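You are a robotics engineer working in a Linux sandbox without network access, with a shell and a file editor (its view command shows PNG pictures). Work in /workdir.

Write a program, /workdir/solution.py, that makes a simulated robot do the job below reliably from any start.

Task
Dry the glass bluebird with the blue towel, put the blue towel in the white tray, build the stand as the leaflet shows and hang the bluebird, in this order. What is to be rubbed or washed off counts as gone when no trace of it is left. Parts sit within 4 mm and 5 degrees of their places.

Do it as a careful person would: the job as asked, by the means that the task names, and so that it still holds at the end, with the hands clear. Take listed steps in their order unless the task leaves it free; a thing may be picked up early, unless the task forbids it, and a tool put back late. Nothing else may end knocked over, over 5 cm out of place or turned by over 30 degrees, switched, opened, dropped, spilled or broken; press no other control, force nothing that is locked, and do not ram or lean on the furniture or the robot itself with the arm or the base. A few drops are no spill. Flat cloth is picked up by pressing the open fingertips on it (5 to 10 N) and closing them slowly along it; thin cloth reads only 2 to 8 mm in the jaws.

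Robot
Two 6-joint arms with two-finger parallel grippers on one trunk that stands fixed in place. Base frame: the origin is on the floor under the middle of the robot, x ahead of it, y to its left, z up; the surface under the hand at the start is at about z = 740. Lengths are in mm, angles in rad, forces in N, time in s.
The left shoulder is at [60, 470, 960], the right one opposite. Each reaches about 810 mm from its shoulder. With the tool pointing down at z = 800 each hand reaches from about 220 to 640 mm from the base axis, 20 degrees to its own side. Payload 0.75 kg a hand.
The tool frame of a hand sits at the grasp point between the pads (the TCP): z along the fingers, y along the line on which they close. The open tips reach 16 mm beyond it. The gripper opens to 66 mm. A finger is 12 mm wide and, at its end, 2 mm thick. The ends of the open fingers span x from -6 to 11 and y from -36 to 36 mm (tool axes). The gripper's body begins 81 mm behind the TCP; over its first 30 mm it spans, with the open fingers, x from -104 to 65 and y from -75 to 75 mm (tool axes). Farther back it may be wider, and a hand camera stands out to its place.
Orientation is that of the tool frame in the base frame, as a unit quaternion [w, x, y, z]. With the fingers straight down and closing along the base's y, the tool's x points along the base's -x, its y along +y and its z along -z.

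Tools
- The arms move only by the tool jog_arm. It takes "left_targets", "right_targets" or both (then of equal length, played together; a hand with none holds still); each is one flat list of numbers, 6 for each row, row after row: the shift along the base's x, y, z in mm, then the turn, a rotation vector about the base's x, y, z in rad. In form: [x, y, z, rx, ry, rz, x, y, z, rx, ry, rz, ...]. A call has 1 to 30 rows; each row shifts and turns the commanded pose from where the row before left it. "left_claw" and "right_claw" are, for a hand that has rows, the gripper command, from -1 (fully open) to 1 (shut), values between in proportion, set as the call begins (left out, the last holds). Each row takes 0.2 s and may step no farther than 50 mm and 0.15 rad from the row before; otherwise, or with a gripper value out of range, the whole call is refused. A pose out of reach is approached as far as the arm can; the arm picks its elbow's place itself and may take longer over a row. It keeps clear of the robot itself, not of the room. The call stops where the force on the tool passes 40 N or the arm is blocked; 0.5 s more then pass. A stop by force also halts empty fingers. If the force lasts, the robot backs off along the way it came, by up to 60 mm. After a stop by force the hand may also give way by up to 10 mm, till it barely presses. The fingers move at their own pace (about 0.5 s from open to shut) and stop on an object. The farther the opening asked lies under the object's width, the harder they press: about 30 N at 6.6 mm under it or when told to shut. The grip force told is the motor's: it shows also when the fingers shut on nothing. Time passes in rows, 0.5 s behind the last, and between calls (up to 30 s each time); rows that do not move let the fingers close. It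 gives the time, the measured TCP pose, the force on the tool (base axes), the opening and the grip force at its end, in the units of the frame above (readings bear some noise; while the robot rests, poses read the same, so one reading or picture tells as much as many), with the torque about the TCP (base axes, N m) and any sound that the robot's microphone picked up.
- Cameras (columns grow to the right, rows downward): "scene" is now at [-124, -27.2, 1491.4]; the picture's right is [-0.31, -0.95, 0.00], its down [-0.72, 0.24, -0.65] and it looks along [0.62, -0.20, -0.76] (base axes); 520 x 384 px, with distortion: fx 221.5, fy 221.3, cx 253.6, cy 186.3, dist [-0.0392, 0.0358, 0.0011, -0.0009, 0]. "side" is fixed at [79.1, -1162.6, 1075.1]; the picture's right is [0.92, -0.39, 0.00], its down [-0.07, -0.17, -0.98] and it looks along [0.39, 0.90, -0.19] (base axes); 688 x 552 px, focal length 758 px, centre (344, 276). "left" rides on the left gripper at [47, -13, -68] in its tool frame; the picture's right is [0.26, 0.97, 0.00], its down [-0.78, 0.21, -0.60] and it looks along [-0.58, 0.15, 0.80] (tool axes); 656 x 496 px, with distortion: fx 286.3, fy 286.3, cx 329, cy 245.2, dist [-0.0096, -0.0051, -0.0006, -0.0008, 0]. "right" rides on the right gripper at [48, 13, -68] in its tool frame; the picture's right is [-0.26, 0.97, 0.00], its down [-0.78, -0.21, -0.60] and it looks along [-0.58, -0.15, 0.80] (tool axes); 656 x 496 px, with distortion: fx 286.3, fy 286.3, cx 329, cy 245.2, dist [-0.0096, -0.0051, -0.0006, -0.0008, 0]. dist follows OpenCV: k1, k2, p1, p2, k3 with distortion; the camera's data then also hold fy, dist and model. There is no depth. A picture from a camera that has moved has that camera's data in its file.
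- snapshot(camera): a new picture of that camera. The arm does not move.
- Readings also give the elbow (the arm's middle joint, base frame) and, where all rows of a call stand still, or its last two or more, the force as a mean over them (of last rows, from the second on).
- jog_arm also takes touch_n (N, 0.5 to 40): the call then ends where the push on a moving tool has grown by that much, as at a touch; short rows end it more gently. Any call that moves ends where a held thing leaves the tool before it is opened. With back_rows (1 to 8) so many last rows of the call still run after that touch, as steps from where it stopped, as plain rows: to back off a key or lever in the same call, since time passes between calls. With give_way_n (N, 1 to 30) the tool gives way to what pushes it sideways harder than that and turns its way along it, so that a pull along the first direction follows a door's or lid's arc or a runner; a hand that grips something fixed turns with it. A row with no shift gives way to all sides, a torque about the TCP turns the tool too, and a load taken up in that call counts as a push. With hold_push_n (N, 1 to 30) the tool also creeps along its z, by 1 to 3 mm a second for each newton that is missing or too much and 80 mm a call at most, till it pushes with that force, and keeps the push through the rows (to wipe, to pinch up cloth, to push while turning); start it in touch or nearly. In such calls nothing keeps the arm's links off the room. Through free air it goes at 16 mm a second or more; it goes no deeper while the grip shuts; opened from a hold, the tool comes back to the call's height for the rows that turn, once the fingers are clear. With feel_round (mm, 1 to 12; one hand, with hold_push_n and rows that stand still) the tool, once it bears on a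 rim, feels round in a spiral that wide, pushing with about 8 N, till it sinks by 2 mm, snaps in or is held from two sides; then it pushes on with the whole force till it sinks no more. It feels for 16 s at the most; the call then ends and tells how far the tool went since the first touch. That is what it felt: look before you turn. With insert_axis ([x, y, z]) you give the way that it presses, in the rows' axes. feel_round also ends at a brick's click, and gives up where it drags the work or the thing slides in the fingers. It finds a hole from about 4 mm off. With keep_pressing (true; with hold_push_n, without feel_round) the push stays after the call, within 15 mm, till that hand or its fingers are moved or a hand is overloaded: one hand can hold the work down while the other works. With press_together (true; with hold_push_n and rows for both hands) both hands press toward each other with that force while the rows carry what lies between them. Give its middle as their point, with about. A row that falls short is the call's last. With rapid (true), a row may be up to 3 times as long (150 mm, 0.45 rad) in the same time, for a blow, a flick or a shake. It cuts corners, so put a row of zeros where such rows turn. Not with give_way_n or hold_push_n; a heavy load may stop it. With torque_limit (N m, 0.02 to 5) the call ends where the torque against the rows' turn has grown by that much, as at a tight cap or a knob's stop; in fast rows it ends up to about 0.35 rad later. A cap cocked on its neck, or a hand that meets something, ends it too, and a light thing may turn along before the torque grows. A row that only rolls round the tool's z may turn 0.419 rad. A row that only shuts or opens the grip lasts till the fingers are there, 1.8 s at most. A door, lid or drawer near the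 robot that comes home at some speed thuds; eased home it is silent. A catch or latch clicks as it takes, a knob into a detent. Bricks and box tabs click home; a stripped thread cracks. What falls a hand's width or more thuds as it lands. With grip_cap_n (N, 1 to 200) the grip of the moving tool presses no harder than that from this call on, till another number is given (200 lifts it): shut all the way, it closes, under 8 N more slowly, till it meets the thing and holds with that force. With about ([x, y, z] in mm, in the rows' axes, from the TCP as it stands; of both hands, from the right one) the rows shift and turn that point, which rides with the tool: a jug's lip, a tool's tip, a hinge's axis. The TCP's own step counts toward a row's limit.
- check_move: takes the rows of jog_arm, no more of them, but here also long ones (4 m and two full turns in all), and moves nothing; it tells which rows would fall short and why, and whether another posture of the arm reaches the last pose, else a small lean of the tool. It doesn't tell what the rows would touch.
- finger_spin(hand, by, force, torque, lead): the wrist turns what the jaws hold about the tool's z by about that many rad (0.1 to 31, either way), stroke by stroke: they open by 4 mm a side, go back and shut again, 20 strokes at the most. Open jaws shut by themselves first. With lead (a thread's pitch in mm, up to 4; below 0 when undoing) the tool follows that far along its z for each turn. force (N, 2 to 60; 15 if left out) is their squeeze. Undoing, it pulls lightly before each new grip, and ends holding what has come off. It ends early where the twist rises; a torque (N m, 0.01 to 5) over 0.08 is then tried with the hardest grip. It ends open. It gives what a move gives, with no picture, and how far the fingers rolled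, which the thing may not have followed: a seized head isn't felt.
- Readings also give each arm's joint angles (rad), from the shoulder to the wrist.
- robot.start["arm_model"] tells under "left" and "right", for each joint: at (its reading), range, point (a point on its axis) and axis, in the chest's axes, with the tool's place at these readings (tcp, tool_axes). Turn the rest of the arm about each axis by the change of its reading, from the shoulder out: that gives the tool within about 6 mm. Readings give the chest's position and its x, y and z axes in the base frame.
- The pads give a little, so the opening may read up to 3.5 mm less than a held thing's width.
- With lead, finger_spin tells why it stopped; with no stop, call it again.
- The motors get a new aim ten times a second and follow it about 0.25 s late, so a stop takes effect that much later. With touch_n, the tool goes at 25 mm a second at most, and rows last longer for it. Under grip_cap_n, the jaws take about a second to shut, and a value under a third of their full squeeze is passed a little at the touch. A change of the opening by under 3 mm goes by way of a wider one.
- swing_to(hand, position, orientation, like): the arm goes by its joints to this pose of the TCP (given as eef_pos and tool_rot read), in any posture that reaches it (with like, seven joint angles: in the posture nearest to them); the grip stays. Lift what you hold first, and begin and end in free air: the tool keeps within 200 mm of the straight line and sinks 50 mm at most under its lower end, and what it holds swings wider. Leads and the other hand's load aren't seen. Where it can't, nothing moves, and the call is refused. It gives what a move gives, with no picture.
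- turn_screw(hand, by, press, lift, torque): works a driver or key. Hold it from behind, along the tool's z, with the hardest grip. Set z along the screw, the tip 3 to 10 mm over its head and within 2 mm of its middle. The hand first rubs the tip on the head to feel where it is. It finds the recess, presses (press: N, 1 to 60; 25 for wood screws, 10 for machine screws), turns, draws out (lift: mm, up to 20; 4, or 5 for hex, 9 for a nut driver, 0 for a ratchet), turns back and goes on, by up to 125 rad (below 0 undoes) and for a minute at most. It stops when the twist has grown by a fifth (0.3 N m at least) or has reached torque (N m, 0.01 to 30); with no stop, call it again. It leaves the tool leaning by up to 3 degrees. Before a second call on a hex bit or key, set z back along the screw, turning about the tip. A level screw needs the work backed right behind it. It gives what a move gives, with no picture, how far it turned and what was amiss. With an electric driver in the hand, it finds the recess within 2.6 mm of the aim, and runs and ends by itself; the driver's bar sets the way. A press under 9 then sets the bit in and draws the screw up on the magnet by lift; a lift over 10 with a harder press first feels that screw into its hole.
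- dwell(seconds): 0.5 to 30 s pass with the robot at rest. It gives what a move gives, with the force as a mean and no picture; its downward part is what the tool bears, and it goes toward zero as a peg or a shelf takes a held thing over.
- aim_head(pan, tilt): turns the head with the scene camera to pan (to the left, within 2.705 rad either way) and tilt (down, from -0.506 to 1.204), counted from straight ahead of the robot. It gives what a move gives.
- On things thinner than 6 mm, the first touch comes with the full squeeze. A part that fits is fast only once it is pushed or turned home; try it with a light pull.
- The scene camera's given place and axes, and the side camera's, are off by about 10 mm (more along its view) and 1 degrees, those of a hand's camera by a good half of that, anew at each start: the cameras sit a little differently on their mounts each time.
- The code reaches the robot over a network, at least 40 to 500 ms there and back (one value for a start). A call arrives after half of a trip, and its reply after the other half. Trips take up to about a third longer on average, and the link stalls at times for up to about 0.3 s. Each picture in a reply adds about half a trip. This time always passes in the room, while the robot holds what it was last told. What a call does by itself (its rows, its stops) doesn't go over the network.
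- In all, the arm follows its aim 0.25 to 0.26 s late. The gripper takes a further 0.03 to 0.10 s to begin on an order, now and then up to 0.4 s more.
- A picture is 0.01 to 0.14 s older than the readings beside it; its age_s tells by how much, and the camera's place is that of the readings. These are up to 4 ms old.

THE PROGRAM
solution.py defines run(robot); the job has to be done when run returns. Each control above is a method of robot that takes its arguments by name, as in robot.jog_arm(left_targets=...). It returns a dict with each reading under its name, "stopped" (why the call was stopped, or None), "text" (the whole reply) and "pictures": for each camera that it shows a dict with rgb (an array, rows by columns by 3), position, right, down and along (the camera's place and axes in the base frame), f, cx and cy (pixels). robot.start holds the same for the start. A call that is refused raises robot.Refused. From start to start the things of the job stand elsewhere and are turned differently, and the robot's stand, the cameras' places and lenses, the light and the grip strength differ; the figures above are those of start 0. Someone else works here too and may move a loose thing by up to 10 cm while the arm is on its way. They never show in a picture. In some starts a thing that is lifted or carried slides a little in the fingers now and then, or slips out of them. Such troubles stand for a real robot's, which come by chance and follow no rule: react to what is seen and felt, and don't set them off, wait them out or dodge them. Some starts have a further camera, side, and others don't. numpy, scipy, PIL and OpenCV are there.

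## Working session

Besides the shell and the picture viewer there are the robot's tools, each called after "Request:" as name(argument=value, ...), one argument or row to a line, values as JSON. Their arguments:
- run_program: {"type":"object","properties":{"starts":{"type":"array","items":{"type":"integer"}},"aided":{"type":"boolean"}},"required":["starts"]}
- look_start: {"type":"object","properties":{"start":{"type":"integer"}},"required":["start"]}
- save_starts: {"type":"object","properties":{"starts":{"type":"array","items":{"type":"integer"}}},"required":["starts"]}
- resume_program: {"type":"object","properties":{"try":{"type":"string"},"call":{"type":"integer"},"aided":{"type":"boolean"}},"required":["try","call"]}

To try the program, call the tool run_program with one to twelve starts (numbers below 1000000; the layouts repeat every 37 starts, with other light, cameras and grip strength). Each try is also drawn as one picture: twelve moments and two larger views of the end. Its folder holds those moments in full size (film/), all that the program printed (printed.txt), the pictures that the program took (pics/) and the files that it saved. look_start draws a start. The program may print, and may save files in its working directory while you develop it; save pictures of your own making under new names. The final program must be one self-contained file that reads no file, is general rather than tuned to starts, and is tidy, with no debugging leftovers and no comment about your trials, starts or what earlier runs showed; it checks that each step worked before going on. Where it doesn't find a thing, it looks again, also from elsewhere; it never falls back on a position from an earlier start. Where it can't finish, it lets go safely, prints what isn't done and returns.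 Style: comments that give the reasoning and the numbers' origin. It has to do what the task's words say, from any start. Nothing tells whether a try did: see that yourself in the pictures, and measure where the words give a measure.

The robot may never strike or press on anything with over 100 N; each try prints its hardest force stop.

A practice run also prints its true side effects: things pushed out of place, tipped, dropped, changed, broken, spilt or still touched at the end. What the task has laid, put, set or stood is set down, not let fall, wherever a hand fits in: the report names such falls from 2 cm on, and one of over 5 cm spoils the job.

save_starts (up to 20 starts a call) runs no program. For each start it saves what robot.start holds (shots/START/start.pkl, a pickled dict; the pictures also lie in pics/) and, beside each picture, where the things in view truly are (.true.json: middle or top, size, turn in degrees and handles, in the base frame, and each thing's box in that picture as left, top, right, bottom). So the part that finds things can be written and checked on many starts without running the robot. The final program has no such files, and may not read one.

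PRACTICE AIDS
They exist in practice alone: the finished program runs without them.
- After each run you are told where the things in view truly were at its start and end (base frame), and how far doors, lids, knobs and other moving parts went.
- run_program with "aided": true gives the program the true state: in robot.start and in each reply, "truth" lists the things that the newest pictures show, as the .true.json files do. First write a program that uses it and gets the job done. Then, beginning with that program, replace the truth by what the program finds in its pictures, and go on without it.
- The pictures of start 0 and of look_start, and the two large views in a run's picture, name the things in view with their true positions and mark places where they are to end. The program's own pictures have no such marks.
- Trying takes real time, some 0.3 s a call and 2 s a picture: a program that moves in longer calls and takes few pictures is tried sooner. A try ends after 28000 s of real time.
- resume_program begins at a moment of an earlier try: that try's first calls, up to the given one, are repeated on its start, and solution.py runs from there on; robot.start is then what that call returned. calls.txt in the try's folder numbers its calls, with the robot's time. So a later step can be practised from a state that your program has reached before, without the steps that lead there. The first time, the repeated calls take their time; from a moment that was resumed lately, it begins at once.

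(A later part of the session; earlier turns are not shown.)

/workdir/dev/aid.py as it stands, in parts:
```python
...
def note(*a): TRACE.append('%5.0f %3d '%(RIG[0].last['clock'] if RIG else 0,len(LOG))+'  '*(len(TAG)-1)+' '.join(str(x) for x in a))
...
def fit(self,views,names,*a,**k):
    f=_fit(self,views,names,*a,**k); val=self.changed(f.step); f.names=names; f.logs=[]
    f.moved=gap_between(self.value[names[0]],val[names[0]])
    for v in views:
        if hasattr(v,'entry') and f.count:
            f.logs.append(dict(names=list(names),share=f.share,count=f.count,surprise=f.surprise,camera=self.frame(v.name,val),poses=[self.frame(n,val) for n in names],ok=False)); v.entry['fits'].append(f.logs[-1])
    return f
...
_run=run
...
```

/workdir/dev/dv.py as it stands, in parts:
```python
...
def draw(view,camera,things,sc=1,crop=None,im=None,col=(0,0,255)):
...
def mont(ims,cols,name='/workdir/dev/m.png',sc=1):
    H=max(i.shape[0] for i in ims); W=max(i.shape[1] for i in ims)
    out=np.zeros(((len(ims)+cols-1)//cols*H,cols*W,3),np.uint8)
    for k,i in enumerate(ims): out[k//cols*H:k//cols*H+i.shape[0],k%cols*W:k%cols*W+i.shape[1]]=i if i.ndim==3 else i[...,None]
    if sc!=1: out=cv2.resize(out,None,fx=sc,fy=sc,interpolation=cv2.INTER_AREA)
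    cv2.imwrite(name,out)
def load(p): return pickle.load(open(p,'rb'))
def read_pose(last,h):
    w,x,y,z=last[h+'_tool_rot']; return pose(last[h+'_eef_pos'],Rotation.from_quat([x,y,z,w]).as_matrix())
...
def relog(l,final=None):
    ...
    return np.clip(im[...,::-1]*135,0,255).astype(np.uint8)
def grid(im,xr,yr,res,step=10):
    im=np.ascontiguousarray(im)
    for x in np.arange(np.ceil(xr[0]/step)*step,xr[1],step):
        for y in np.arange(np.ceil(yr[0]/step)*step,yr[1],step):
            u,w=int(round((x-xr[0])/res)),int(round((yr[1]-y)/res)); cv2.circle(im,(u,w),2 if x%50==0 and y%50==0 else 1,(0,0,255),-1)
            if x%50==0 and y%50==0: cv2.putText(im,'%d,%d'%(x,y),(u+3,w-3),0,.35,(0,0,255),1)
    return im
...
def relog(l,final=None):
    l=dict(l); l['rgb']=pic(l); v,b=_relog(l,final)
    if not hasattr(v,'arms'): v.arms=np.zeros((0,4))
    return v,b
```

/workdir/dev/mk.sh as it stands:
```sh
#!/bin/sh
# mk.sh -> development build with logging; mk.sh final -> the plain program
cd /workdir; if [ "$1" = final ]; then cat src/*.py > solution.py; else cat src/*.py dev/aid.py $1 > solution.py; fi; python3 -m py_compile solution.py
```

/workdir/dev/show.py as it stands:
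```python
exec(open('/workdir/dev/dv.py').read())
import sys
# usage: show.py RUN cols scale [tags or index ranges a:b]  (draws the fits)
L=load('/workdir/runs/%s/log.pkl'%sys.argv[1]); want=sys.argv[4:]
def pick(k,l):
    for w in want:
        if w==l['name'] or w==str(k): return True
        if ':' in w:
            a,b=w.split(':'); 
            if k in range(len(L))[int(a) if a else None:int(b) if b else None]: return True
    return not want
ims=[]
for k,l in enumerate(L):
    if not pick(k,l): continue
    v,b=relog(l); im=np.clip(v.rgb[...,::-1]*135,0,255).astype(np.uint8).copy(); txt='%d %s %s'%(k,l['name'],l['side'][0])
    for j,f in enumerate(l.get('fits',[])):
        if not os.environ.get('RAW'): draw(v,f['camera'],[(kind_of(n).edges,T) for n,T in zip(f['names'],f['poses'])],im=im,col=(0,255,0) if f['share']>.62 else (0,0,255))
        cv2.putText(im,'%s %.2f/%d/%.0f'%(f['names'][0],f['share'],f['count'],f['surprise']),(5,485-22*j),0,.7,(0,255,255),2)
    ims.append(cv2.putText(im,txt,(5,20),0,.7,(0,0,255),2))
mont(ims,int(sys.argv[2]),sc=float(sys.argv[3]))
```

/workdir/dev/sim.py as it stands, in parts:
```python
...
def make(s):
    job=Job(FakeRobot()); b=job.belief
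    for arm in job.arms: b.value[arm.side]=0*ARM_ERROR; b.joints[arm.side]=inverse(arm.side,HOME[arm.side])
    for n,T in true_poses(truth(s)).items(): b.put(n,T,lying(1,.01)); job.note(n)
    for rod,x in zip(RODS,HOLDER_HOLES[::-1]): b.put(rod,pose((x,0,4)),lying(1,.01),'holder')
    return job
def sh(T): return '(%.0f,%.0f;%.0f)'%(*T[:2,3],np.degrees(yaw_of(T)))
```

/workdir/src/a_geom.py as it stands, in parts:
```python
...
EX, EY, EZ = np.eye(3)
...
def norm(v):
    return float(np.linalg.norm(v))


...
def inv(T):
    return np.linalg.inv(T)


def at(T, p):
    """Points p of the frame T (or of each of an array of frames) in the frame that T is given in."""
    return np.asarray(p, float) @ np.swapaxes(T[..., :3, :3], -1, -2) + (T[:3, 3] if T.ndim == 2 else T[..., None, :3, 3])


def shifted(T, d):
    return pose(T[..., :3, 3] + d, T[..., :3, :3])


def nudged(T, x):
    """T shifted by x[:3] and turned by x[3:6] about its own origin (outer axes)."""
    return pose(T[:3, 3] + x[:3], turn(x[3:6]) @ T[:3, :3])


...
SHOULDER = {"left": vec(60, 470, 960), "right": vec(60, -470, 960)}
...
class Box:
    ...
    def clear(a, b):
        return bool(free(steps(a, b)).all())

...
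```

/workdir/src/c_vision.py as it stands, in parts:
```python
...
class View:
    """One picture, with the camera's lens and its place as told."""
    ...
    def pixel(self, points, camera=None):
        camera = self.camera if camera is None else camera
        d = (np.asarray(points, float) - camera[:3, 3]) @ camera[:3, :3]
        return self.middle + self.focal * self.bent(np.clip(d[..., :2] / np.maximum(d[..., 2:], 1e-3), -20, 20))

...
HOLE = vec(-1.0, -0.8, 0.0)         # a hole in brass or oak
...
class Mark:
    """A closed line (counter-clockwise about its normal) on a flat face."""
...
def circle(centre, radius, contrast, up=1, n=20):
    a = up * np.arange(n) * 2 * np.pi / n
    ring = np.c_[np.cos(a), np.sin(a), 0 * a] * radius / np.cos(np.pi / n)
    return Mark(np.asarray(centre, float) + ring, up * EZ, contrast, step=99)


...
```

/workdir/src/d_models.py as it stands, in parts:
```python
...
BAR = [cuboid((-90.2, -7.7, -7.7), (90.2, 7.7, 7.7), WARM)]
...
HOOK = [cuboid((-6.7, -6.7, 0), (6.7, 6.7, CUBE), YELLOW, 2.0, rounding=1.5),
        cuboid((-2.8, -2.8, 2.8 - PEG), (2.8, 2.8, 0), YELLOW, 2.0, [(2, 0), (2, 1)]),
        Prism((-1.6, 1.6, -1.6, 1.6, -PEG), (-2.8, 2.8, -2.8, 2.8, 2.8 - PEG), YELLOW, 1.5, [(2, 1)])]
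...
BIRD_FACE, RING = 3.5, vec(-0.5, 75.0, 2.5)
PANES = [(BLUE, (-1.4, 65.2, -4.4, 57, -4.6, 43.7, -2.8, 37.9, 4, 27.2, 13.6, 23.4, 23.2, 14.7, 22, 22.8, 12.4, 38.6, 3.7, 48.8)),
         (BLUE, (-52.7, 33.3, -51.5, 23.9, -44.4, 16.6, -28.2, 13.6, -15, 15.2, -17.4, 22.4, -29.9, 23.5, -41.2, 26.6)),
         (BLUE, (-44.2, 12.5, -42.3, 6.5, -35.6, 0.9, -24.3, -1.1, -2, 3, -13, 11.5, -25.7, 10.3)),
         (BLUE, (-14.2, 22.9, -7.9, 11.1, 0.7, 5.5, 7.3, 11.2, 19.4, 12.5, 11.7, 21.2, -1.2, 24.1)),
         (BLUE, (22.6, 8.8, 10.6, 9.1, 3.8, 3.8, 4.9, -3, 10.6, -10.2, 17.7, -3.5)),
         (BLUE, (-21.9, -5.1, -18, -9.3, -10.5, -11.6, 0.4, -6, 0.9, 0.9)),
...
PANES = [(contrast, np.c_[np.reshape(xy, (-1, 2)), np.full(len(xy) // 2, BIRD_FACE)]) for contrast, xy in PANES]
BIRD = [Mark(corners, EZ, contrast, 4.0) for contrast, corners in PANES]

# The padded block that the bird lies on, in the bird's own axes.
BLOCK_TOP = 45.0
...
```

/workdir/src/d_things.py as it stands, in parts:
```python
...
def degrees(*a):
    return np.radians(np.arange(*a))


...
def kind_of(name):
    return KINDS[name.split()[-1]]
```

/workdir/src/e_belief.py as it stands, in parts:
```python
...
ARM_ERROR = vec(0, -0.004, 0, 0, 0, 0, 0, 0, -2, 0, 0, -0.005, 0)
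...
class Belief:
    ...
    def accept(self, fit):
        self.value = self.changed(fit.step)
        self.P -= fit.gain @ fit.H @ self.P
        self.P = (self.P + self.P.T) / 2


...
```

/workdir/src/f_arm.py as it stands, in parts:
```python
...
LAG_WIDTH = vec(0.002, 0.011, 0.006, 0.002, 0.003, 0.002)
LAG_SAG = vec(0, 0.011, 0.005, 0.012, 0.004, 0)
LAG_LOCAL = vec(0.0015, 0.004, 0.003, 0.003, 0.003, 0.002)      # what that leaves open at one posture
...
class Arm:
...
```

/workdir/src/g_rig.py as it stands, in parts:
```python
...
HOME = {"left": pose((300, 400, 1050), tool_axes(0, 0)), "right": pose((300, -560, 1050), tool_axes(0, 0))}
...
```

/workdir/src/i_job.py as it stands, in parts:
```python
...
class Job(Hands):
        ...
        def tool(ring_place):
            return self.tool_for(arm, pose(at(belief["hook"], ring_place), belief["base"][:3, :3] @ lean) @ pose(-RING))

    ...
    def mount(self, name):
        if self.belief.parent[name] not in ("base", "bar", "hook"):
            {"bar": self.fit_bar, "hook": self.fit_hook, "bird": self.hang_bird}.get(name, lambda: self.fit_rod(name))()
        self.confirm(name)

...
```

```bash
cd /workdir && cat > dev/ideal.py <<'E'
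# the whole program on an ideal robot with no vision: tests planning only. usage: ideal.py LAYOUTS...  (trace in dev/ideal/L.txt)
exec(open('/workdir/dev/sim.py').read())
import traceback
LAG_WIDTH[:]=0; LAG_SAG[:]=0; LAG_LOCAL[:]=1e-6; ARM_ERROR[:]=0
class Ideal(FakeRobot):
    def __init__(s):
        super().__init__(); s.now={k:v for k,v in s.start.items() if k!='pictures'}; s.width=0; s.T={}
        for h in SHOULDER: s.place(h,HOME[h])
        s.start={**s.now,'pictures':s.start['pictures']}
        s.mount={h:inv(read_pose(pickle.load(open('/workdir/shots/0/start.pkl','rb')),h))@View(s.start['pictures'][h]).told for h in SHOULDER}
        s.start['pictures']={h:s.snapshot(h)['pictures'][h] for h in SHOULDER}
    def place(s,h,T):
        s.T[h]=T; x,y,z,w=Rotation.from_matrix(T[:3,:3]).as_quat(); s.now[h+'_eef_pos']=T[:3,3]; s.now[h+'_tool_rot']=[w,x,y,z]
    def jog_arm(s,**a):
        for h in SHOULDER:
            for r in np.reshape(a.get(h+'_targets',[]),(-1,6)):
                assert norm(r[:3])<=50 and norm(r[3:])<=.15
                s.place(h,nudged(s.T[h],r)); s.now['clock']+=.2
            if h+'_claw' in a: s.now[h+'_finger_gap']=max(33*(1-a[h+'_claw']),s.width if a[h+'_claw']==1 else 0)
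        s.now['clock']+=.8
        return {**s.now,'stopped':None,'text':''}
    def snapshot(s,camera):
        C=s.T[camera]@s.mount[camera]; s.now['clock']+=.5
        return {'pictures':{camera:{**s.start['pictures'][camera],'position':C[:3,3],'right':C[:3,0],'down':C[:3,1],'along':C[:3,2]}}}
FakeRobot=Ideal
src=open('/workdir/dev/aid.py').read()
Arm.look=lambda self: (self.rig.robot.now.update(clock=self.rig.robot.now['clock']+.5),type('V',(),dict(name=self.side+' camera',camera=self.belief[self.side+' camera']))())[1]
Job.survey=lambda s:None
def _find(s,views,name): s.note(name); return True
Job.find=Job.spot=_find; Job.match=lambda *a:True; Job.check_hold=lambda *a:True; Job.keep=lambda s,v:(setattr(v,'number',1e9),v)[1]
Job.wet_panes=lambda s:0
Belief.between=lambda s,*a:np.eye(3)*.1
_take=Job.take
def take(s,arm,name,k):
    G=kind_of(name).grasps; s.robot.width=G.widths[G.hold[k]]; _take(s,arm,name,k)
Job.take=take
class S:
    view=type('V',(),dict(colours={'blue':0}))
    def read(s,p,i): return np.ones(len(p)),np.ones(len(p),bool)
Job.sights=lambda *a:[S()]
_l=Arm.line
def l(s,*p,**k): _l(s,*[shifted(T,4*EZ) if s.held=='bird' and s.rig.touching and T[2,3]<s.tool[2,3]-10 else T for T in p],**k)
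Arm.line=l
_view=Job.view
def view(s,arm,*a,**k):
    v=_view(s,arm,*a,**k)
    if v is None: note('NO VIEW',arm.side)
    elif TAG[-1]=='line_up':
        d=v.camera[:3,3]-a[0].mean(0); note('watch from %.0f az %.0f el %.0f'%(norm(d),np.degrees(np.arctan2(d[1],d[0])),np.degrees(np.arcsin(d[2]/norm(d)))))
    return v
Job.view=view
_look0=Arm.look; _line0=Arm.line
exec(src); Arm.look=_look0; Arm.line=_line0
os.makedirs('/workdir/dev/ideal',exist_ok=True)
_Job=Job
for s in map(int,sys.argv[1:]):
    Job=_Job; job=make(s); TRACE.clear(); RIG[:]=[job]; CALLS.clear(); TAG[:]=['']; t0=time.time(); Job=lambda r:job
    print('== layout',s,flush=True)
    try: _run(None)
    except Exception: traceback.print_exc()
    open('/workdir/dev/ideal/%d.txt'%s,'w').write('\n'.join(TRACE)+'\n')
    print('   clock %.0f cpu %.0f takes'%(job.last['clock'],time.time()-t0),' '.join(t.split()[3]+t.split()[4] for t in TRACE if t.split()[2]=='take'),'stand',sh(job.belief['base']),flush=True)
E
(python3 dev/ideal.py 1 3 > dev/o0.txt 2>&1 & python3 dev/ideal.py 4 0 > dev/o1.txt 2>&1; wait); cat dev/o0.txt dev/o1.txt; cat dev/ideal/1.txt | cut -c1-170
```

```text
== layout 1
Traceback (most recent call last):
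  File "/workdir/dev/ideal.py", line 59, in <module>
    try: _run(None)
         ~~~~^^^^^^
  File "SRC", line 2408, in run
  File "SRC", line 2101, in dry_bird
  File "SRC", line 2383, in attempt
  File "<string>", line 50, in g
  File "SRC", line 2069, in wipe
  File "SRC", line 1851, in fetch
  File "<string>", line 50, in g
  File "SRC", line 1694, in locate
  File "SRC", line 1474, in patch
TypeError: grid() missing 1 required positional argument: 'res'
   clock 0 cpu 0 takes  stand (584,0;102)
== layout 3
Traceback (most recent call last):
  File "/workdir/dev/ideal.py", line 59, in <module>
    try: _run(None)
         ~~~~^^^^^^
  File "SRC", line 2408, in run
  File "SRC", line 2101, in dry_bird
  File "SRC", line 2383, in attempt
  File "<string>", line 50, in g
  File "SRC", line 2069, in wipe
  File "SRC", line 1851, in fetch
  File "<string>", line 50, in g
  File "SRC", line 1694, in locate
  File "SRC", line 1474, in patch
TypeError: grid() missing 1 required positional argument: 'res'
   clock 0 cpu 0 takes  stand (547,4;92)
== layout 4
Traceback (most recent call last):
  File "/workdir/dev/ideal.py", line 59, in <module>
    try: _run(None)
         ~~~~^^^^^^
  File "SRC", line 2408, in run
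  File "SRC", line 2101, in dry_bird
  File "SRC", line 2383, in attempt
  File "<string>", line 50, in g
  File "SRC", line 2069, in wipe
  File "SRC", line 1851, in fetch
  File "<string>", line 50, in g
  File "SRC", line 1694, in locate
  File "SRC", line 1474, in patch
TypeError: grid() missing 1 required positional argument: 'res'
   clock 0 cpu 0 takes  stand (479,20;-89)
== layout 0
Traceback (most recent call last):
  File "/workdir/dev/ideal.py", line 59, in <module>
    try: _run(None)
         ~~~~^^^^^^
  File "SRC", line 2408, in run
  File "SRC", line 2101, in dry_bird
  File "SRC", line 2383, in attempt
  File "<string>", line 50, in g
  File "SRC", line 2069, in wipe
  File "SRC", line 1851, in fetch
  File "<string>", line 50, in g
  File "SRC", line 1694, in locate
  File "SRC", line 1474, in patch
TypeError: grid() missing 1 required positional argument: 'res'
   clock 0 cpu 0 takes  stand (585,-95;-76)
    0   0 survey
    0   0 wipe 5.00
    0   0   locate towel
```

```bash
cd /workdir && sed -i 's/def grid(/def ogrid(/; s/\bgrid(im/ogrid(im/' dev/dv.py; grep -n "^def \|grid" dev/dv.py; (python3 dev/ideal.py 1 3 > dev/o0.txt 2>&1 & python3 dev/ideal.py 4 0 > dev/o1.txt 2>&1; wait); cat dev/o0.txt dev/o1.txt; cat dev/ideal/1.txt | cut -c1-170
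```

```text
5:def draw(view,camera,things,sc=1,crop=None,im=None,col=(0,0,255)):
15:def mont(ims,cols,name='/workdir/dev/m.png',sc=1):
21:def load(p): return pickle.load(open(p,'rb'))
22:def read_pose(last,h):
24:def read_q(last,h):
28:def dimfit(scene,x,spread,reaches,extra=None):
60:def relog(l,final=None):
71:def ortho(v,T,xr,yr,res,z=0):
73:    X,Y=np.meshgrid(np.arange(xr[0],xr[1],res),np.arange(yr[1],yr[0],-res))
77:def ogrid(im,xr,yr,res,step=10):
84:def measure(model,d0,dsp,sets,reaches=(10,8,6),show=None,cam=(.7,.003)):
104:def pic(l): return l['rgb'] if 'rgb' in l else cv2.imdecode(l['jpg'],1)
105:def relog(l,final=None):
== layout 1
   clock 489 cpu 29 takes Ltowel Rtowel Lbase Rfirst Rsecond Rbar Rhook Lbird stand (399,5;178)
== layout 3
   clock 514 cpu 35 takes Ltowel Rtowel Lbar Lbase Rfirst Rsecond Rbar Rhook Lbird stand (400,-65;178)
== layout 4
   clock 460 cpu 27 takes Ltowel Rtowel Rfirst Rsecond Rbar Rhook Lbird stand (479,20;-89)
== layout 0
   clock 578 cpu 30 takes Ltowel Rtowel Rbase Lbase Rbase Rfirst Rsecond Rbar Rhook Rhook Lbird stand (512,-46;-113)
    0   0 survey
    0   0 wipe 5.00
    0   0   locate towel
    7   0   choose towel <1.68,L,1> at [-3.5  0.  20. ] way [ 0.  0. -1.] close [-0. -1.  0.] slant 0.00
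    7   0   take L towel 1
    7   0     pinch L (-4,0,20;-0)
   32   0   best_goal L <.,.> -> <(539,213,792;-60),0.68> 0s
   69   0   put_by L <.,.>
   69   0     stations towel <.,.> -> <.,.> 4s
   69   0     best_goal L <.,.> -> <(373,50,740;4),7.25> 0s
   69   0     set_down L (373,50,740;4)
   77   0       let_go L (373,50,740;4) .
   81   0 wet_panes -> 0 0s
   81   0 stow_towel
   81   0   locate tray
   93   0   locate towel
  104   0   choose towel <2.26,R,23> at [-5.4 -3.1 20. ] way [ 0.2  0.1 -1. ] close [ 0.5 -0.9  0. ] slant 0.00
  104   0   take R towel 23
  104   0     pinch R (-5,-3,20;30)
  131   0   best_goal R <.,.> -> <(380,-245,748;-179),0.56> 0s
  131   0   set_down R (380,-245,748;-179)
  144   0     let_go R (380,-245,748;-179) .
  147   0   locate towel
  154   0 place_base
  154   0   locate base
  165   0   plan_base . inf -> <14.18,.,.> 3s
  165   0   plan_base . 6.18 . -> . 3s
  165   0   drag 1 .
  165   0     take L base 308
  182   0     recover
  182   0       let_go L (399,5,740;178) .
  186   0   locate base
  190   0   plan_base . 7.75 -> . 3s
  190   0   plan_base . 0.75 . -> . 0s
  190   0 mount first upright
  190   0   locate first upright
  200   0   choose first upright <1.25,R,182> at [  3.   -1.7 116. ] way [-0.8  0.4 -0.5] close [-0.5 -0.9  0. ] slant 0.00
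  200   0   take R first upright 182
  217   0     check_hold R
  217   0   best_goal R <.,.> -> <(475,2,744;-137),0.57> 0s
  217   0   insert R . 30.00 . 140
  221   0     check_hold R
  223   0     line_up R . 140
  227   0       watch from 171 az 107 el 38
  231   0       watch from 149 az 93 el 20
  239   0   let_go R (-76,0,4;0) . base
  242   0   confirm first upright
  247   0 mount second upright
  247   0   locate second upright
  256   0   choose second upright <1.15,R,182> at [  3.   -1.7 116. ] way [-0.8  0.4 -0.5] close [-0.5 -0.9  0. ] slant 0.00
  256   0   take R second upright 182
  274   0     check_hold R
  274   0   best_goal R <.,.> -> <(324,7,744;-47),0.47> 0s
  274   0   insert R . 30.00 . 140
  278   0     check_hold R
  280   0     line_up R . 140
  285   0       watch from 144 az 60 el 42
  288   0       watch from 147 az 72 el 37
  297   0   let_go R (76,0,4;0) . base
  300   0   confirm second upright
  304   0 mount bar
  304   0   locate bar
  314   0   choose bar <2.18,R,2407> at [8.1 0.  9.7] way [-0.4  0.  -0.9] close [0. 1. 0.] slant 0.00
  314   0   take R bar 2407
  329   0     check_hold R
  329   0   best_goal R <.,.> -> <(399,5,938;178),0.73> 0s
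  329   0   insert R . 19.50 . 140
  333   0     check_hold R
  335   0     line_up R . 140
  339   0       watch from 141 az 53 el 29
  343   0       watch from 178 az 74 el 32
  351   0   let_go R (0,0,198;0) . base
  354   0   confirm bar
  357   0 mount hook
  357   0   locate hook
  367   0   choose hook <4.07,R,802> at [-2.7  8.  17.3] way [ 0.2 -0.4 -0.9] close [-1.  -0.1 -0.2] slant 0.23
  367   0   take R hook 802
  380   0     check_hold R
  380   0   best_goal R <.,.> -> <(399,5,946;178),0.66> 0s
  380   0   insert R . 19.30 . 120
  390   0     check_hold R
  392   0     line_up R . 120
  396   0       watch from 144 az 82 el 31
  398   0       watch from 158 az 71 el 26
  406   0   let_go R (0,0,8;0) . bar
  410   0   confirm hook
  412   0 mount bird
  412   0   locate bird
  423   0   choose bird <2.29,L,7> at [ 14.7 -25.5  17. ] way [ 0.  0. -1.] close [-1.  0.  0.] slant 0.00
  423   0   take L bird 7
  438   0     check_hold L
  438   0   best_goal L <.,.> -> <(400,32,873;178),1.06> 0s
  450   0   check_hold L
  452   0   line_up L . 170 0.80
  457   0     watch from 172 az -113 el 31
  460   0     watch from 178 az -83 el 43
  469   0   let_go L (0,-28,-78;0) . hook
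  475   0   confirm bird
  479   0 withdraw
```

```bash
cd /workdir && (python3 dev/ideal.py 2 5 6 7 8 9 10 11 12 13 14 15 16 17 18 19 20 > dev/o0.txt 2>&1 &  python3 dev/ideal.py 21 22 23 24 25 26 27 28 29 30 31 32 33 34 35 36 > dev/o1.txt 2>&1 &) ; ls runs | tail -20; python3 - <<'E'
import pickle,glob
for r in sorted(glob.glob('/workdir/runs/014*')):
    L=pickle.load(open(r+'/log.pkl','rb')); print(r,len(L),[(k,l['name'],l['side'][0]) for k,l in enumerate(L)][-16:])
E
```

```text
012_start7
013_start17
013_start34
013_start4
014_start12
014_start14
014_start17
014_start4
015_start37
015_start39
015_start44
015_start47
015_start51
015_start56
015_start57
015_start58
015_start61
015_start63
015_start68
015_start70
/workdir/runs/014_start12 55 [(39, 'ibar', 'r'), (40, 'hook', 'r'), (41, 'hook', 'r'), (42, 'hook', 'r'), (43, 'hook', 'r'), (44, 'hook', 'r'), (45, 'whook', 'r'), (46, 'whook', 'l'), (47, 'whook', 'l'), (48, 'whook', 'l'), (49, 'whook', 'l'), (50, 'whook', 'l'), (51, 'ihook', 'l'), (52, 'ihook', 'l'), (53, 'ihook', 'l'), (54, 'ihook', 'r')]
/workdir/runs/014_start14 40 [(24, 'watch', 'l'), (25, 'watch', 'l'), (26, 'watch', 'l'), (27, 'bar', 'r'), (28, 'bar', 'r'), (29, 'bar', 'r'), (30, 'wbar', 'l'), (31, 'wbar', 'l'), (32, 'wbar', 'l'), (33, 'wbar', 'l'), (34, 'wbar', 'l'), (35, 'wbar', 'l'), (36, 'ibar', 'l'), (37, 'ibar', 'l'), (38, 'ibar', 'l'), (39, 'ibar', 'r')]
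/workdir/runs/014_start17 70 [(54, 'ihook', 'r'), (55, 'bird', 'l'), (56, 'bird', 'l'), (57, 'bird', 'l'), (58, 'bird', 'l'), (59, 'wbird', 'r'), (60, 'wbird', 'r'), (61, 'ibird', 'r'), (62, 'ibird', 'r'), (63, 'ibird', 'r'), (64, 'ibird', 'r'), (65, 'ibird', 'r'), (66, 'ibird', 'r'), (67, 'ibird', 'l'), (68, 'ibird', 'l'), (69, 'ibird', 'r')]
/workdir/runs/014_start4 70 [(54, 'ihook', 'r'), (55, 'bird', 'l'), (56, 'bird', 'l'), (57, 'bird', 'l'), (58, 'bird', 'l'), (59, 'wbird', 'r'), (60, 'wbird', 'r'), (61, 'ibird', 'r'), (62, 'ibird', 'r'), (63, 'ibird', 'r'), (64, 'ibird', 'r'), (65, 'ibird', 'r'), (66, 'ibird', 'r'), (67, 'ibird', 'l'), (68, 'ibird', 'l'), (69, 'ibird', 'r')]
```

```bash
cd /workdir && python3 dev/show.py 014_start17 3 0.8 58 59 60 66 67 68
```

```text
(no output)
```

View /workdir/dev/m.png

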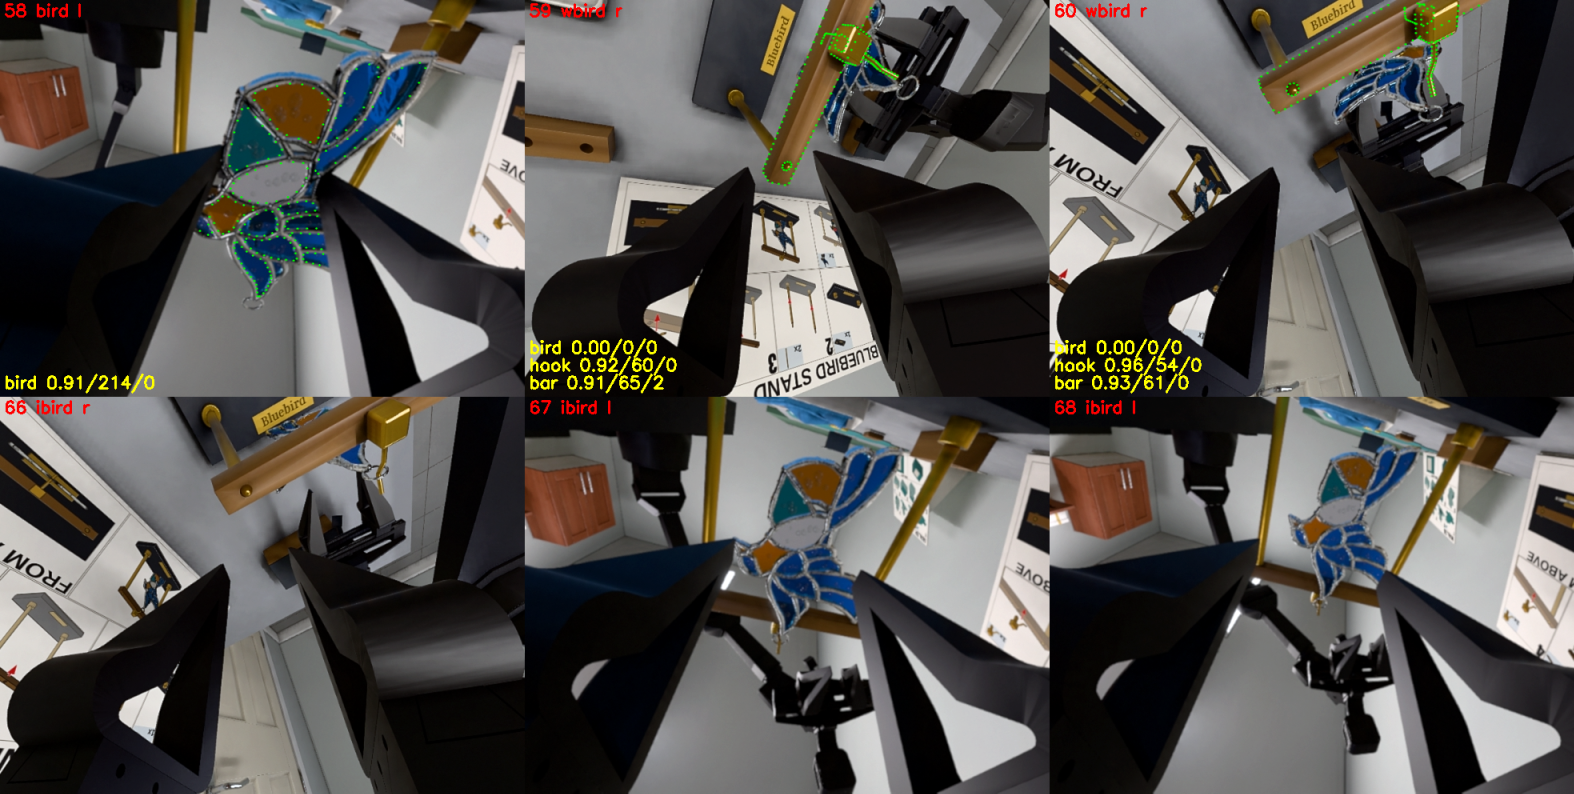

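```bash
cd /workdir && python3 - <<'E'
p='src/d_models.py'; s=open(p).read()
s=s.replace('''BIRD = [Mark(corners, EZ, contrast, 4.0) for contrast, corners in PANES]
''','''BIRD = [Mark(corners, EZ, contrast, 4.0) for contrast, corners in PANES]
BIRD += [Mark(corners[::-1] - 2 * EZ, -EZ, contrast, 4.0) for contrast, corners in PANES]      # the same from behind
''')
open(p,'w').write(s)
E
sed -n 100,125p dev/dv.py; cat > dev/t.py <<'E'
exec(open('/workdir/dev/dv.py').read())
ims=[]
for r in ('014_start17','014_start4'):
  L=load('/workdir/runs/%s/log.pkl'%r)
  for k in (59,60,62):
    v,b=relog(L[k]); rng=np.random.default_rng(0)
    for n in ('bar','hook'):
        f=b.fit([v],[n],[x for x in ('bar','hook') if x!=n],2,rng); b.accept(f)
    f=b.fit([v],['bird'],['bar','hook'],4,rng); ring0=at(inv(b['hook']),at(b['bird'],RING)); b.accept(f)
    print(r,k,f.share,f.count,f.surprise,ring0,at(inv(b['hook']),at(b['bird'],RING)))
    im=draw(v,b[v.name],[(BIRD,b['bird']),(HOOK,b['hook']),(BAR,b['bar']),([circle(RING,6,HOLE,-1)],b['bird'])],sc=2)
    c=v.pixel(at(b['bird'],RING),b[v.name])*2; x,y=np.clip(c-(300,250),0,(712,492)).astype(int); ims.append(im[y:y+500,x:x+600])
mont(ims,3,sc=.85)
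E
python3 dev/t.py
```

```text
        for m,T in S[k][2]: print(T[:3,3],np.degrees(turn_of(T[:3,:3])))
        k+=len(vs)
    return S
_relog=relog
def pic(l): return l['rgb'] if 'rgb' in l else cv2.imdecode(l['jpg'],1)
def relog(l,final=None):
    l=dict(l); l['rgb']=pic(l); v,b=_relog(l,final)
    if not hasattr(v,'arms'): v.arms=np.zeros((0,4))
    return v,b
014_start17 59 0.7425742574257426 101 0.370154128420886 [ -1.46 -53.61   6.49] [ -1.75 -53.37   6.33]
014_start17 60 0.8805031446540881 159 0.1686507646859673 [ -1.69 -53.25   5.76] [ -1.67 -53.1    5.94]
014_start17 62 0.7294117647058823 85 0.43488905575926573 [  0.58 -40.39   4.99] [  0.45 -40.     4.82]
014_start4 59 0.7863247863247863 234 4.610012917416858 [ -0.52 -52.25   7.64] [ -1.36 -51.28   8.12]
014_start4 60 0.7428571428571429 105 3.127483635158102 [ -1.01 -51.83   7.3 ] [ -2.32 -51.48   7.2 ]
014_start4 62 0.6344086021505376 93 2.968774544777098 [ -0.36 -39.77   4.35] [ -1.35 -39.98   4.42]
```

View /workdir/dev/m.png

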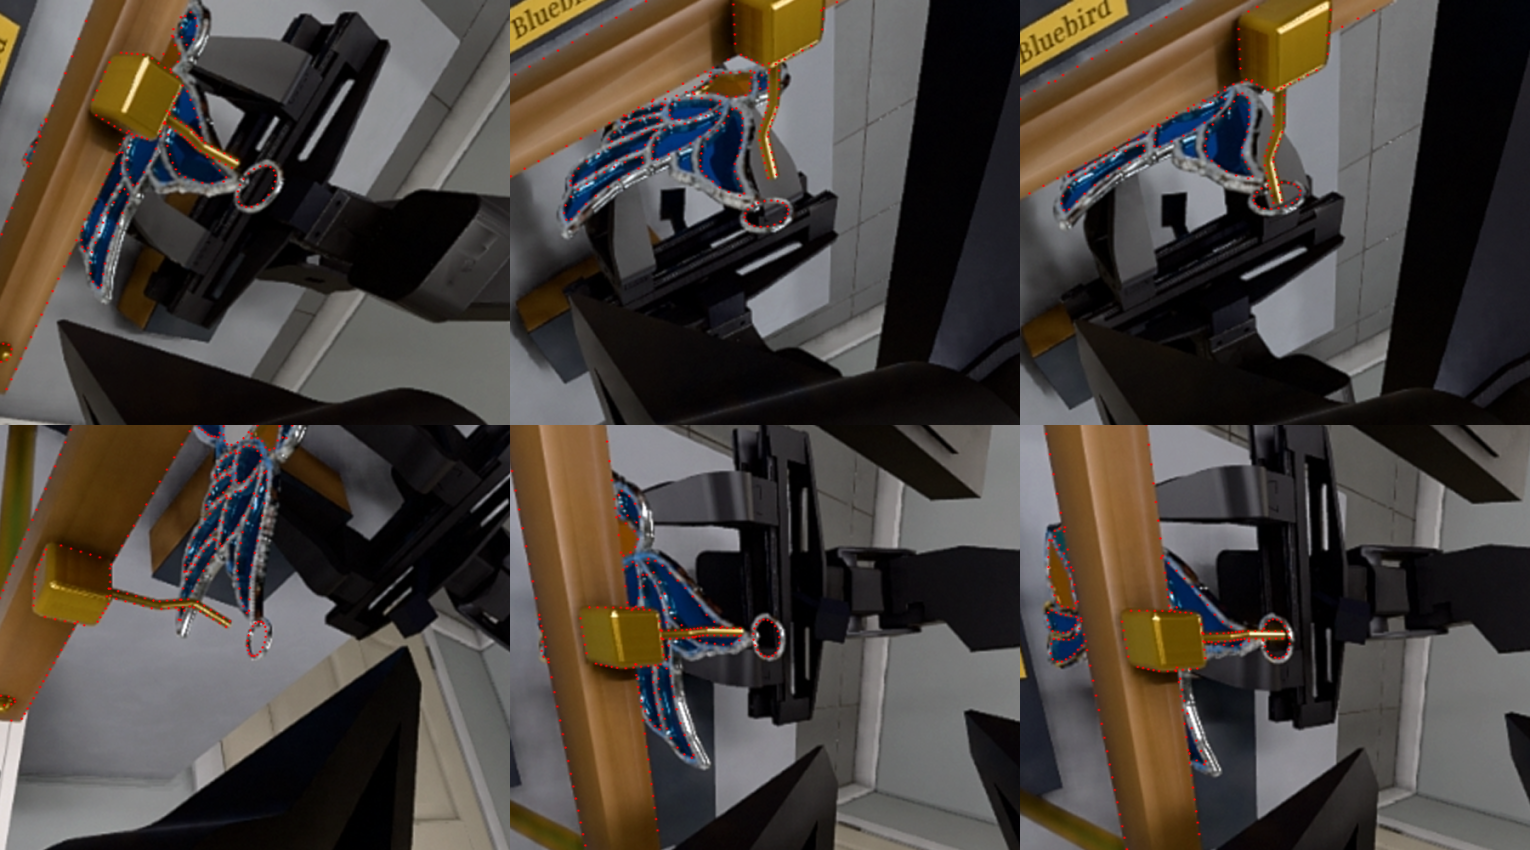

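```bash
cd /workdir && sh dev/mk.sh && cat dev/o0.txt dev/o1.txt; cat dev/last.sh
```

```text
== layout 2
== layout 21
#!/bin/sh
cd /workdir; n=$(ls runs | tail -1 | cut -c1-3); for d in runs/${n}_*; do echo "== $d"; cat $d/printed.txt; done
```

Request:
run_program(
  starts=[41,38,49,54],
)

```text
start 41: the program ran to its end; ended at 792 s after 360 calls; force stops 0; side effects: none; picture: runs/016_start41/film.png
truly, at the start (base frame, mm): blue towel middle [333.0, 50.0, 748.0], its own corners [[266.0, 131.0, 746.0], [266.0, -32.0, 750.0], [405.0, -20.0, 748.0], [405.0, 121.0, 755.0]], 83% lying open; glass bluebird middle [441.0, 220.0, 787.0], turned -90.0 degrees; dish top [338.0, -231.0, 744.0], turned -92.0 degrees; slate stand base middle [479.0, 20.0, 757.0], turned -89.0 degrees; brass upright middle [545.0, -180.0, 847.0], turned -90.0 degrees; brass upright middle [545.0, -230.0, 847.0], turned -90.0 degrees; oak cross bar middle [544.0, -368.0, 748.0], turned -125.0 degrees; brass hook middle [470.0, -138.0, 746.0], turned -156.0 degrees; mailer left inner wall middle [390.0, -683.0, 741.0], turned to 0.0 degrees (shut 90.0, open 0.0); mailer left wall top middle [390.0, -723.0, 741.0], turned to 0.0 degrees (shut 90.0, open 0.0); mailer left outer wall middle [390.0, -764.0, 741.0], turned to -0.0 degrees (shut 90.0, open 0.0); mailer left front ear middle [295.0, -778.0, 741.0], turned to -0.0 degrees (shut 90.0, open 0.0); heart case middle [325.0, -555.0, 748.0], turned -90.0 degrees; wax pot middle [420.0, -555.0, 748.0], turned -90.0 degrees; mailer left back ear middle [485.0, -778.0, 741.0], turned to 0.0 degrees (shut 90.0, open 0.0); buffer middle [510.0, -555.0, 748.0], turned -90.0 degrees
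truly, at the end (base frame, mm): blue towel middle [331.0, -212.0, 761.0], its own corners [[397.0, -196.0, 750.0], [313.0, -147.0, 785.0], [273.0, -270.0, 779.0], [347.0, -253.0, 776.0]], 31% lying open; glass bluebird middle [441.0, 220.0, 787.0], turned -90.0 degrees; dish top [338.0, -231.0, 744.0], turned -92.0 degrees; slate stand base middle [479.0, 20.0, 757.0], turned -89.0 degrees; brass upright middle [545.0, -180.0, 847.0], turned -90.0 degrees; brass upright middle [477.0, 95.0, 847.0], turned -118.0 degrees; oak cross bar middle [544.0, -368.0, 748.0], turned -125.0 degrees; brass hook middle [470.0, -138.0, 746.0], turned -156.0 degrees; heart case middle [325.0, -555.0, 748.0], turned -90.0 degrees; wax pot middle [420.0, -555.0, 748.0], turned -90.0 degrees; mailer left inner wall middle [390.0, -683.0, 741.0], turned to 0.0 degrees (shut 90.0, open 0.0); mailer left wall top middle [390.0, -723.0, 741.0], turned to 0.0 degrees (shut 90.0, open 0.0); buffer middle [510.0, -555.0, 748.0], turned -90.0 degrees; mailer left front ear middle [295.0, -778.0, 741.0], turned to -0.0 degrees (shut 90.0, open 0.0); mailer left outer wall middle [390.0, -764.0, 741.0], turned to -0.0 degrees (shut 90.0, open 0.0); mailer left back ear middle [485.0, -778.0, 741.0], turned to 0.0 degrees (shut 90.0, open 0.0)
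truly, parts that move: mailer left inner wall turns from 90 (shut) to 0 (open) degrees: 0 at the start, 0 to 0 on the way, 0 at the end; mailer left wall top turns from 90 (shut) to 0 (open) degrees: 0 at the start, 0 to 0 on the way, 0 at the end; mailer left outer wall turns from 90 (shut) to 0 (open) degrees: -0 at the start, -0 to -0 on the way, -0 at the end; mailer left front ear turns from 90 (shut) to 0 (open) degrees: -0 at the start, -0 to -0 on the way, -0 at the end; mailer left back ear turns from 90 (shut) to 0 (open) degrees: 0 at the start, 0 to 0 on the way, 0 at the end; light switch rocker turns from -7 (shut) to 7 (open) degrees: 7 at the start, 7 to 7 on the way, 7 at the end; mailer left lid wing turns from 90 (shut) to 0 (open) degrees: 0 at the start, 0 to 0 on the way, 0 at the end
Some panes of the bluebird still glint after three rounds of wiping.
Trouble: the second upright was not found
Trouble: the second upright was not found
Trouble: the second upright was not found
Trouble: the second upright was not found
Trouble: the second upright was not found
Not done: fit the second upright; fit the bar; fit the hook; hang the bluebird.
clock 791.7 looks 93

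start 38: the program ran to its end; ended at 759 s after 370 calls; force stops 0; side effects: none; picture: runs/016_start38/film.png
truly, at the start (base frame, mm): blue towel middle [383.0, 50.0, 748.0], its own corners [[316.0, 131.0, 746.0], [316.0, -32.0, 750.0], [455.0, -21.0, 748.0], [455.0, 121.0, 755.0]], 83% lying open; glass bluebird middle [491.0, 220.0, 787.0], turned -90.0 degrees; dish top [380.0, -245.0, 744.0], turned -89.0 degrees; slate stand base middle [584.0, 0.0, 757.0], turned 102.0 degrees; brass upright middle [595.0, -180.0, 847.0], turned -90.0 degrees; brass upright middle [595.0, -230.0, 847.0], turned -90.0 degrees; oak cross bar middle [534.0, -292.0, 748.0], turned 103.0 degrees; brass hook middle [424.0, -74.0, 746.0], turned 78.0 degrees; mailer left outer wall middle [440.0, -764.0, 741.0], turned to -0.0 degrees (shut 90.0, open 0.0); mailer left wall top middle [440.0, -723.0, 741.0], turned to 0.0 degrees (shut 90.0, open 0.0); mailer left inner wall middle [440.0, -683.0, 741.0], turned to 0.0 degrees (shut 90.0, open 0.0); mailer left front ear middle [344.0, -779.0, 741.0], turned to -0.0 degrees (shut 90.0, open 0.0); mailer left back ear middle [535.0, -779.0, 741.0], turned to 0.0 degrees (shut 90.0, open 0.0); mailer middle [440.0, -900.0, 741.0], turned -90.0 degrees; mailer front wall middle [343.0, -900.0, 741.0], turned to -0.0 degrees (shut 90.0, open 0.0); mailer back wall middle [536.0, -900.0, 741.0], turned to -0.0 degrees (shut 90.0, open 0.0)
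truly, at the end (base frame, mm): blue towel middle [383.0, -250.0, 761.0], its own corners [[338.0, -280.0, 800.0], [398.0, -318.0, 770.0], [422.0, -186.0, 782.0], [342.0, -235.0, 804.0]], 31% lying open; glass bluebird middle [399.0, 52.0, 867.0], turned -180.0 degrees; dish top [380.0, -245.0, 744.0], turned -89.0 degrees; slate stand base middle [395.0, 18.0, 757.0], turned 176.0 degrees; brass upright middle [320.0, 24.0, 847.0], turned -48.0 degrees; brass upright middle [470.0, 14.0, 847.0], turned -60.0 degrees; oak cross bar middle [395.0, 20.0, 938.0], turned 177.0 degrees; brass hook middle [396.0, 38.0, 943.0], turned 177.0 degrees; heart case middle [375.0, -555.0, 748.0], turned -90.0 degrees; wax pot middle [470.0, -555.0, 748.0], turned -90.0 degrees; mailer left inner wall middle [440.0, -683.0, 741.0], turned to 0.0 degrees (shut 90.0, open 0.0); mailer left wall top middle [440.0, -723.0, 741.0], turned to 0.0 degrees (shut 90.0, open 0.0); mailer left front ear middle [344.0, -779.0, 741.0], turned to -0.0 degrees (shut 90.0, open 0.0); buffer middle [560.0, -555.0, 748.0], turned -90.0 degrees; mailer left outer wall middle [440.0, -764.0, 741.0], turned to -0.0 degrees (shut 90.0, open 0.0); white tray middle [380.0, -245.0, 752.0], turned -89.0 degrees
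truly, parts that move: mailer left outer wall turns from 90 (shut) to 0 (open) degrees: -0 at the start, -0 to -0 on the way, -0 at the end; mailer left wall top turns from 90 (shut) to 0 (open) degrees: 0 at the start, 0 to 0 on the way, 0 at the end; mailer left inner wall turns from 90 (shut) to 0 (open) degrees: 0 at the start, 0 to 0 on the way, 0 at the end; mailer left front ear turns from 90 (shut) to 0 (open) degrees: -0 at the start, -0 to -0 on the way, -0 at the end; mailer left back ear turns from 90 (shut) to 0 (open) degrees: 0 at the start, 0 to 0 on the way, 0 at the end; mailer front wall turns from 90 (shut) to 0 (open) degrees: -0 at the start, -0 to -0 on the way, -0 at the end; mailer back wall turns from 90 (shut) to 0 (open) degrees: -0 at the start, -0 to -0 on the way, -0 at the end
Trouble: the hook slipped out of the right hand
clock 758.9 looks 102

start 49: the program ran to its end; ended at 595 s after 311 calls; force stops 0; side effects: none; picture: runs/016_start49/film.png
truly, at the start (base frame, mm): blue towel middle [333.0, 0.0, 748.0], its own corners [[266.0, 81.0, 746.0], [266.0, -82.0, 750.0], [405.0, -71.0, 748.0], [405.0, 71.0, 755.0]], 83% lying open; glass bluebird middle [441.0, 170.0, 787.0], turned -90.0 degrees; dish top [349.0, -280.0, 744.0], turned -96.0 degrees; slate stand base middle [471.0, -8.0, 757.0], turned -90.0 degrees; brass upright middle [545.0, -230.0, 847.0], turned -90.0 degrees; brass upright middle [545.0, -280.0, 847.0], turned -90.0 degrees; oak cross bar middle [571.0, -416.0, 748.0], turned 27.0 degrees; brass hook middle [483.0, -273.0, 746.0], turned -45.0 degrees; mailer left inner wall middle [390.0, -733.0, 741.0], turned to 0.0 degrees (shut 90.0, open 0.0); mailer left wall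 top middle [390.0, -773.0, 741.0], turned to 0.0 degrees (shut 90.0, open 0.0); mailer left front ear middle [294.0, -829.0, 741.0], turned to -0.0 degrees (shut 90.0, open 0.0); heart case middle [325.0, -605.0, 748.0], turned -90.0 degrees; mailer left outer wall middle [390.0, -814.0, 741.0], turned to -0.0 degrees (shut 90.0, open 0.0); wax pot middle [420.0, -605.0, 748.0], turned -90.0 degrees; mailer left back ear middle [485.0, -829.0, 741.0], turned to 0.0 degrees (shut 90.0, open 0.0); buffer middle [510.0, -605.0, 748.0], turned -90.0 degrees
truly, at the end (base frame, mm): blue towel middle [354.0, -290.0, 760.0], its own corners [[281.0, -332.0, 758.0], [395.0, -359.0, 785.0], [404.0, -221.0, 786.0], [324.0, -229.0, 770.0]], 43% lying open; glass bluebird middle [437.0, -5.0, 867.0], turned -94.0 degrees; dish top [349.0, -280.0, 744.0], turned -96.0 degrees; slate stand base middle [472.0, -8.0, 757.0], turned -90.0 degrees; brass upright middle [470.0, -83.0, 847.0], turned -79.0 degrees; brass upright middle [470.0, 67.0, 847.0], turned -75.0 degrees; oak cross bar middle [469.0, -8.0, 938.0], turned 90.0 degrees; brass hook middle [451.0, -8.0, 943.0], turned -90.0 degrees; heart case middle [325.0, -605.0, 748.0], turned -90.0 degrees; wax pot middle [420.0, -605.0, 748.0], turned -90.0 degrees; mailer left inner wall middle [390.0, -733.0, 741.0], turned to 0.0 degrees (shut 90.0, open 0.0); buffer middle [510.0, -605.0, 748.0], turned -90.0 degrees; mailer left wall top middle [390.0, -773.0, 741.0], turned to 0.0 degrees (shut 90.0, open 0.0); mailer left front ear middle [294.0, -829.0, 741.0], turned to -0.0 degrees (shut 90.0, open 0.0); mailer left outer wall middle [390.0, -814.0, 741.0], turned to -0.0 degrees (shut 90.0, open 0.0); white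 tray middle [349.0, -280.0, 752.0], turned -96.0 degrees
truly, parts that move: mailer left inner wall turns from 90 (shut) to 0 (open) degrees: 0 at the start, 0 to 0 on the way, 0 at the end; mailer left wall top turns from 90 (shut) to 0 (open) degrees: 0 at the start, 0 to 0 on the way, 0 at the end; mailer left front ear turns from 90 (shut) to 0 (open) degrees: -0 at the start, -0 to -0 on the way, -0 at the end; mailer left outer wall turns from 90 (shut) to 0 (open) degrees: -0 at the start, -0 to -0 on the way, -0 at the end; mailer left back ear turns from 90 (shut) to 0 (open) degrees: 0 at the start, 0 to 0 on the way, 0 at the end; mailer left lid wing turns from 90 (shut) to 0 (open) degrees: 0 at the start, 0 to 0 on the way, 0 at the end; light switch rocker turns from -7 (shut) to 7 (open) degrees: 7 at the start, 7 to 7 on the way, 7 at the end
Trouble: the jaws read 0.0 mm on the hook
clock 594.6 looks 91

start 54: the program ran to its end; ended at 715 s after 319 calls; force stops 0; side effects: none; picture: runs/016_start54/film.png
truly, at the start (base frame, mm): blue towel middle [333.0, -50.0, 748.0], its own corners [[266.0, 31.0, 746.0], [266.0, -132.0, 750.0], [405.0, -121.0, 748.0], [405.0, 21.0, 755.0]], 83% lying open; glass bluebird middle [441.0, 120.0, 787.0], turned -90.0 degrees; dish top [340.0, -359.0, 744.0], turned -85.0 degrees; slate stand base middle [496.0, -60.0, 757.0], turned 105.0 degrees; brass upright middle [545.0, -280.0, 847.0], turned -90.0 degrees; brass upright middle [545.0, -330.0, 847.0], turned -90.0 degrees; oak cross bar middle [491.0, -383.0, 748.0], turned -85.0 degrees; brass hook middle [538.0, -506.0, 746.0], turned -23.0 degrees; white tray middle [340.0, -359.0, 752.0], turned -85.0 degrees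; bluebird stand leaflet middle [707.0, -52.0, 873.0], turned -94.0 degrees
truly, at the end (base frame, mm): blue towel middle [341.0, -373.0, 754.0], its own corners [[276.0, -304.0, 744.0], [291.0, -454.0, 755.0], [417.0, -426.0, 750.0], [401.0, -312.0, 759.0]], 66% lying open; glass bluebird middle [401.0, -79.0, 867.0], turned 169.0 degrees; dish top [340.0, -359.0, 744.0], turned -85.0 degrees; slate stand base middle [392.0, -111.0, 757.0], turned 169.0 degrees; brass upright middle [318.0, -96.0, 847.0], turned -55.0 degrees; brass upright middle [466.0, -124.0, 847.0], turned -158.0 degrees; oak cross bar middle [393.0, -109.0, 938.0], turned -11.0 degrees; brass hook middle [396.0, -91.0, 943.0], turned 169.0 degrees; heart case middle [325.0, -655.0, 748.0], turned -90.0 degrees; wax pot middle [420.0, -655.0, 748.0], turned -90.0 degrees; white tray middle [340.0, -359.0, 752.0], turned -85.0 degrees; buffer middle [510.0, -655.0, 748.0], turned -90.0 degrees; mailer left inner wall middle [390.0, -783.0, 741.0], turned to 0.0 degrees (shut 90.0, open 0.0); mailer left wall top middle [390.0, -823.0, 741.0], turned to 0.0 degrees (shut 90.0, open 0.0); mailer left front ear middle [294.0, -879.0, 741.0], turned to -0.0 degrees (shut 90.0, open 0.0); mailer left outer wall middle [390.0, -864.0, 741.0], turned to -0.0 degrees (shut 90.0, open 0.0)
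truly, parts that move: mailer left inner wall turns from 90 (shut) to 0 (open) degrees: 0 at the start, 0 to 0 on the way, 0 at the end; mailer left wall top turns from 90 (shut) to 0 (open) degrees: 0 at the start, 0 to 0 on the way, 0 at the end; mailer left outer wall turns from 90 (shut) to 0 (open) degrees: -0 at the start, -0 to -0 on the way, -0 at the end; mailer left front ear turns from 90 (shut) to 0 (open) degrees: -0 at the start, -0 to -0 on the way, -0 at the end; light switch rocker turns from -7 (shut) to 7 (open) degrees: 7 at the start, 7 to 7 on the way, 7 at the end; mailer left back ear turns from 90 (shut) to 0 (open) degrees: 0 at the start, 0 to 0 on the way, 0 at the end; mailer left lid wing turns from 90 (shut) to 0 (open) degrees: 0 at the start, 0 to 0 on the way, 0 at the end
clock 714.9 looks 95
```

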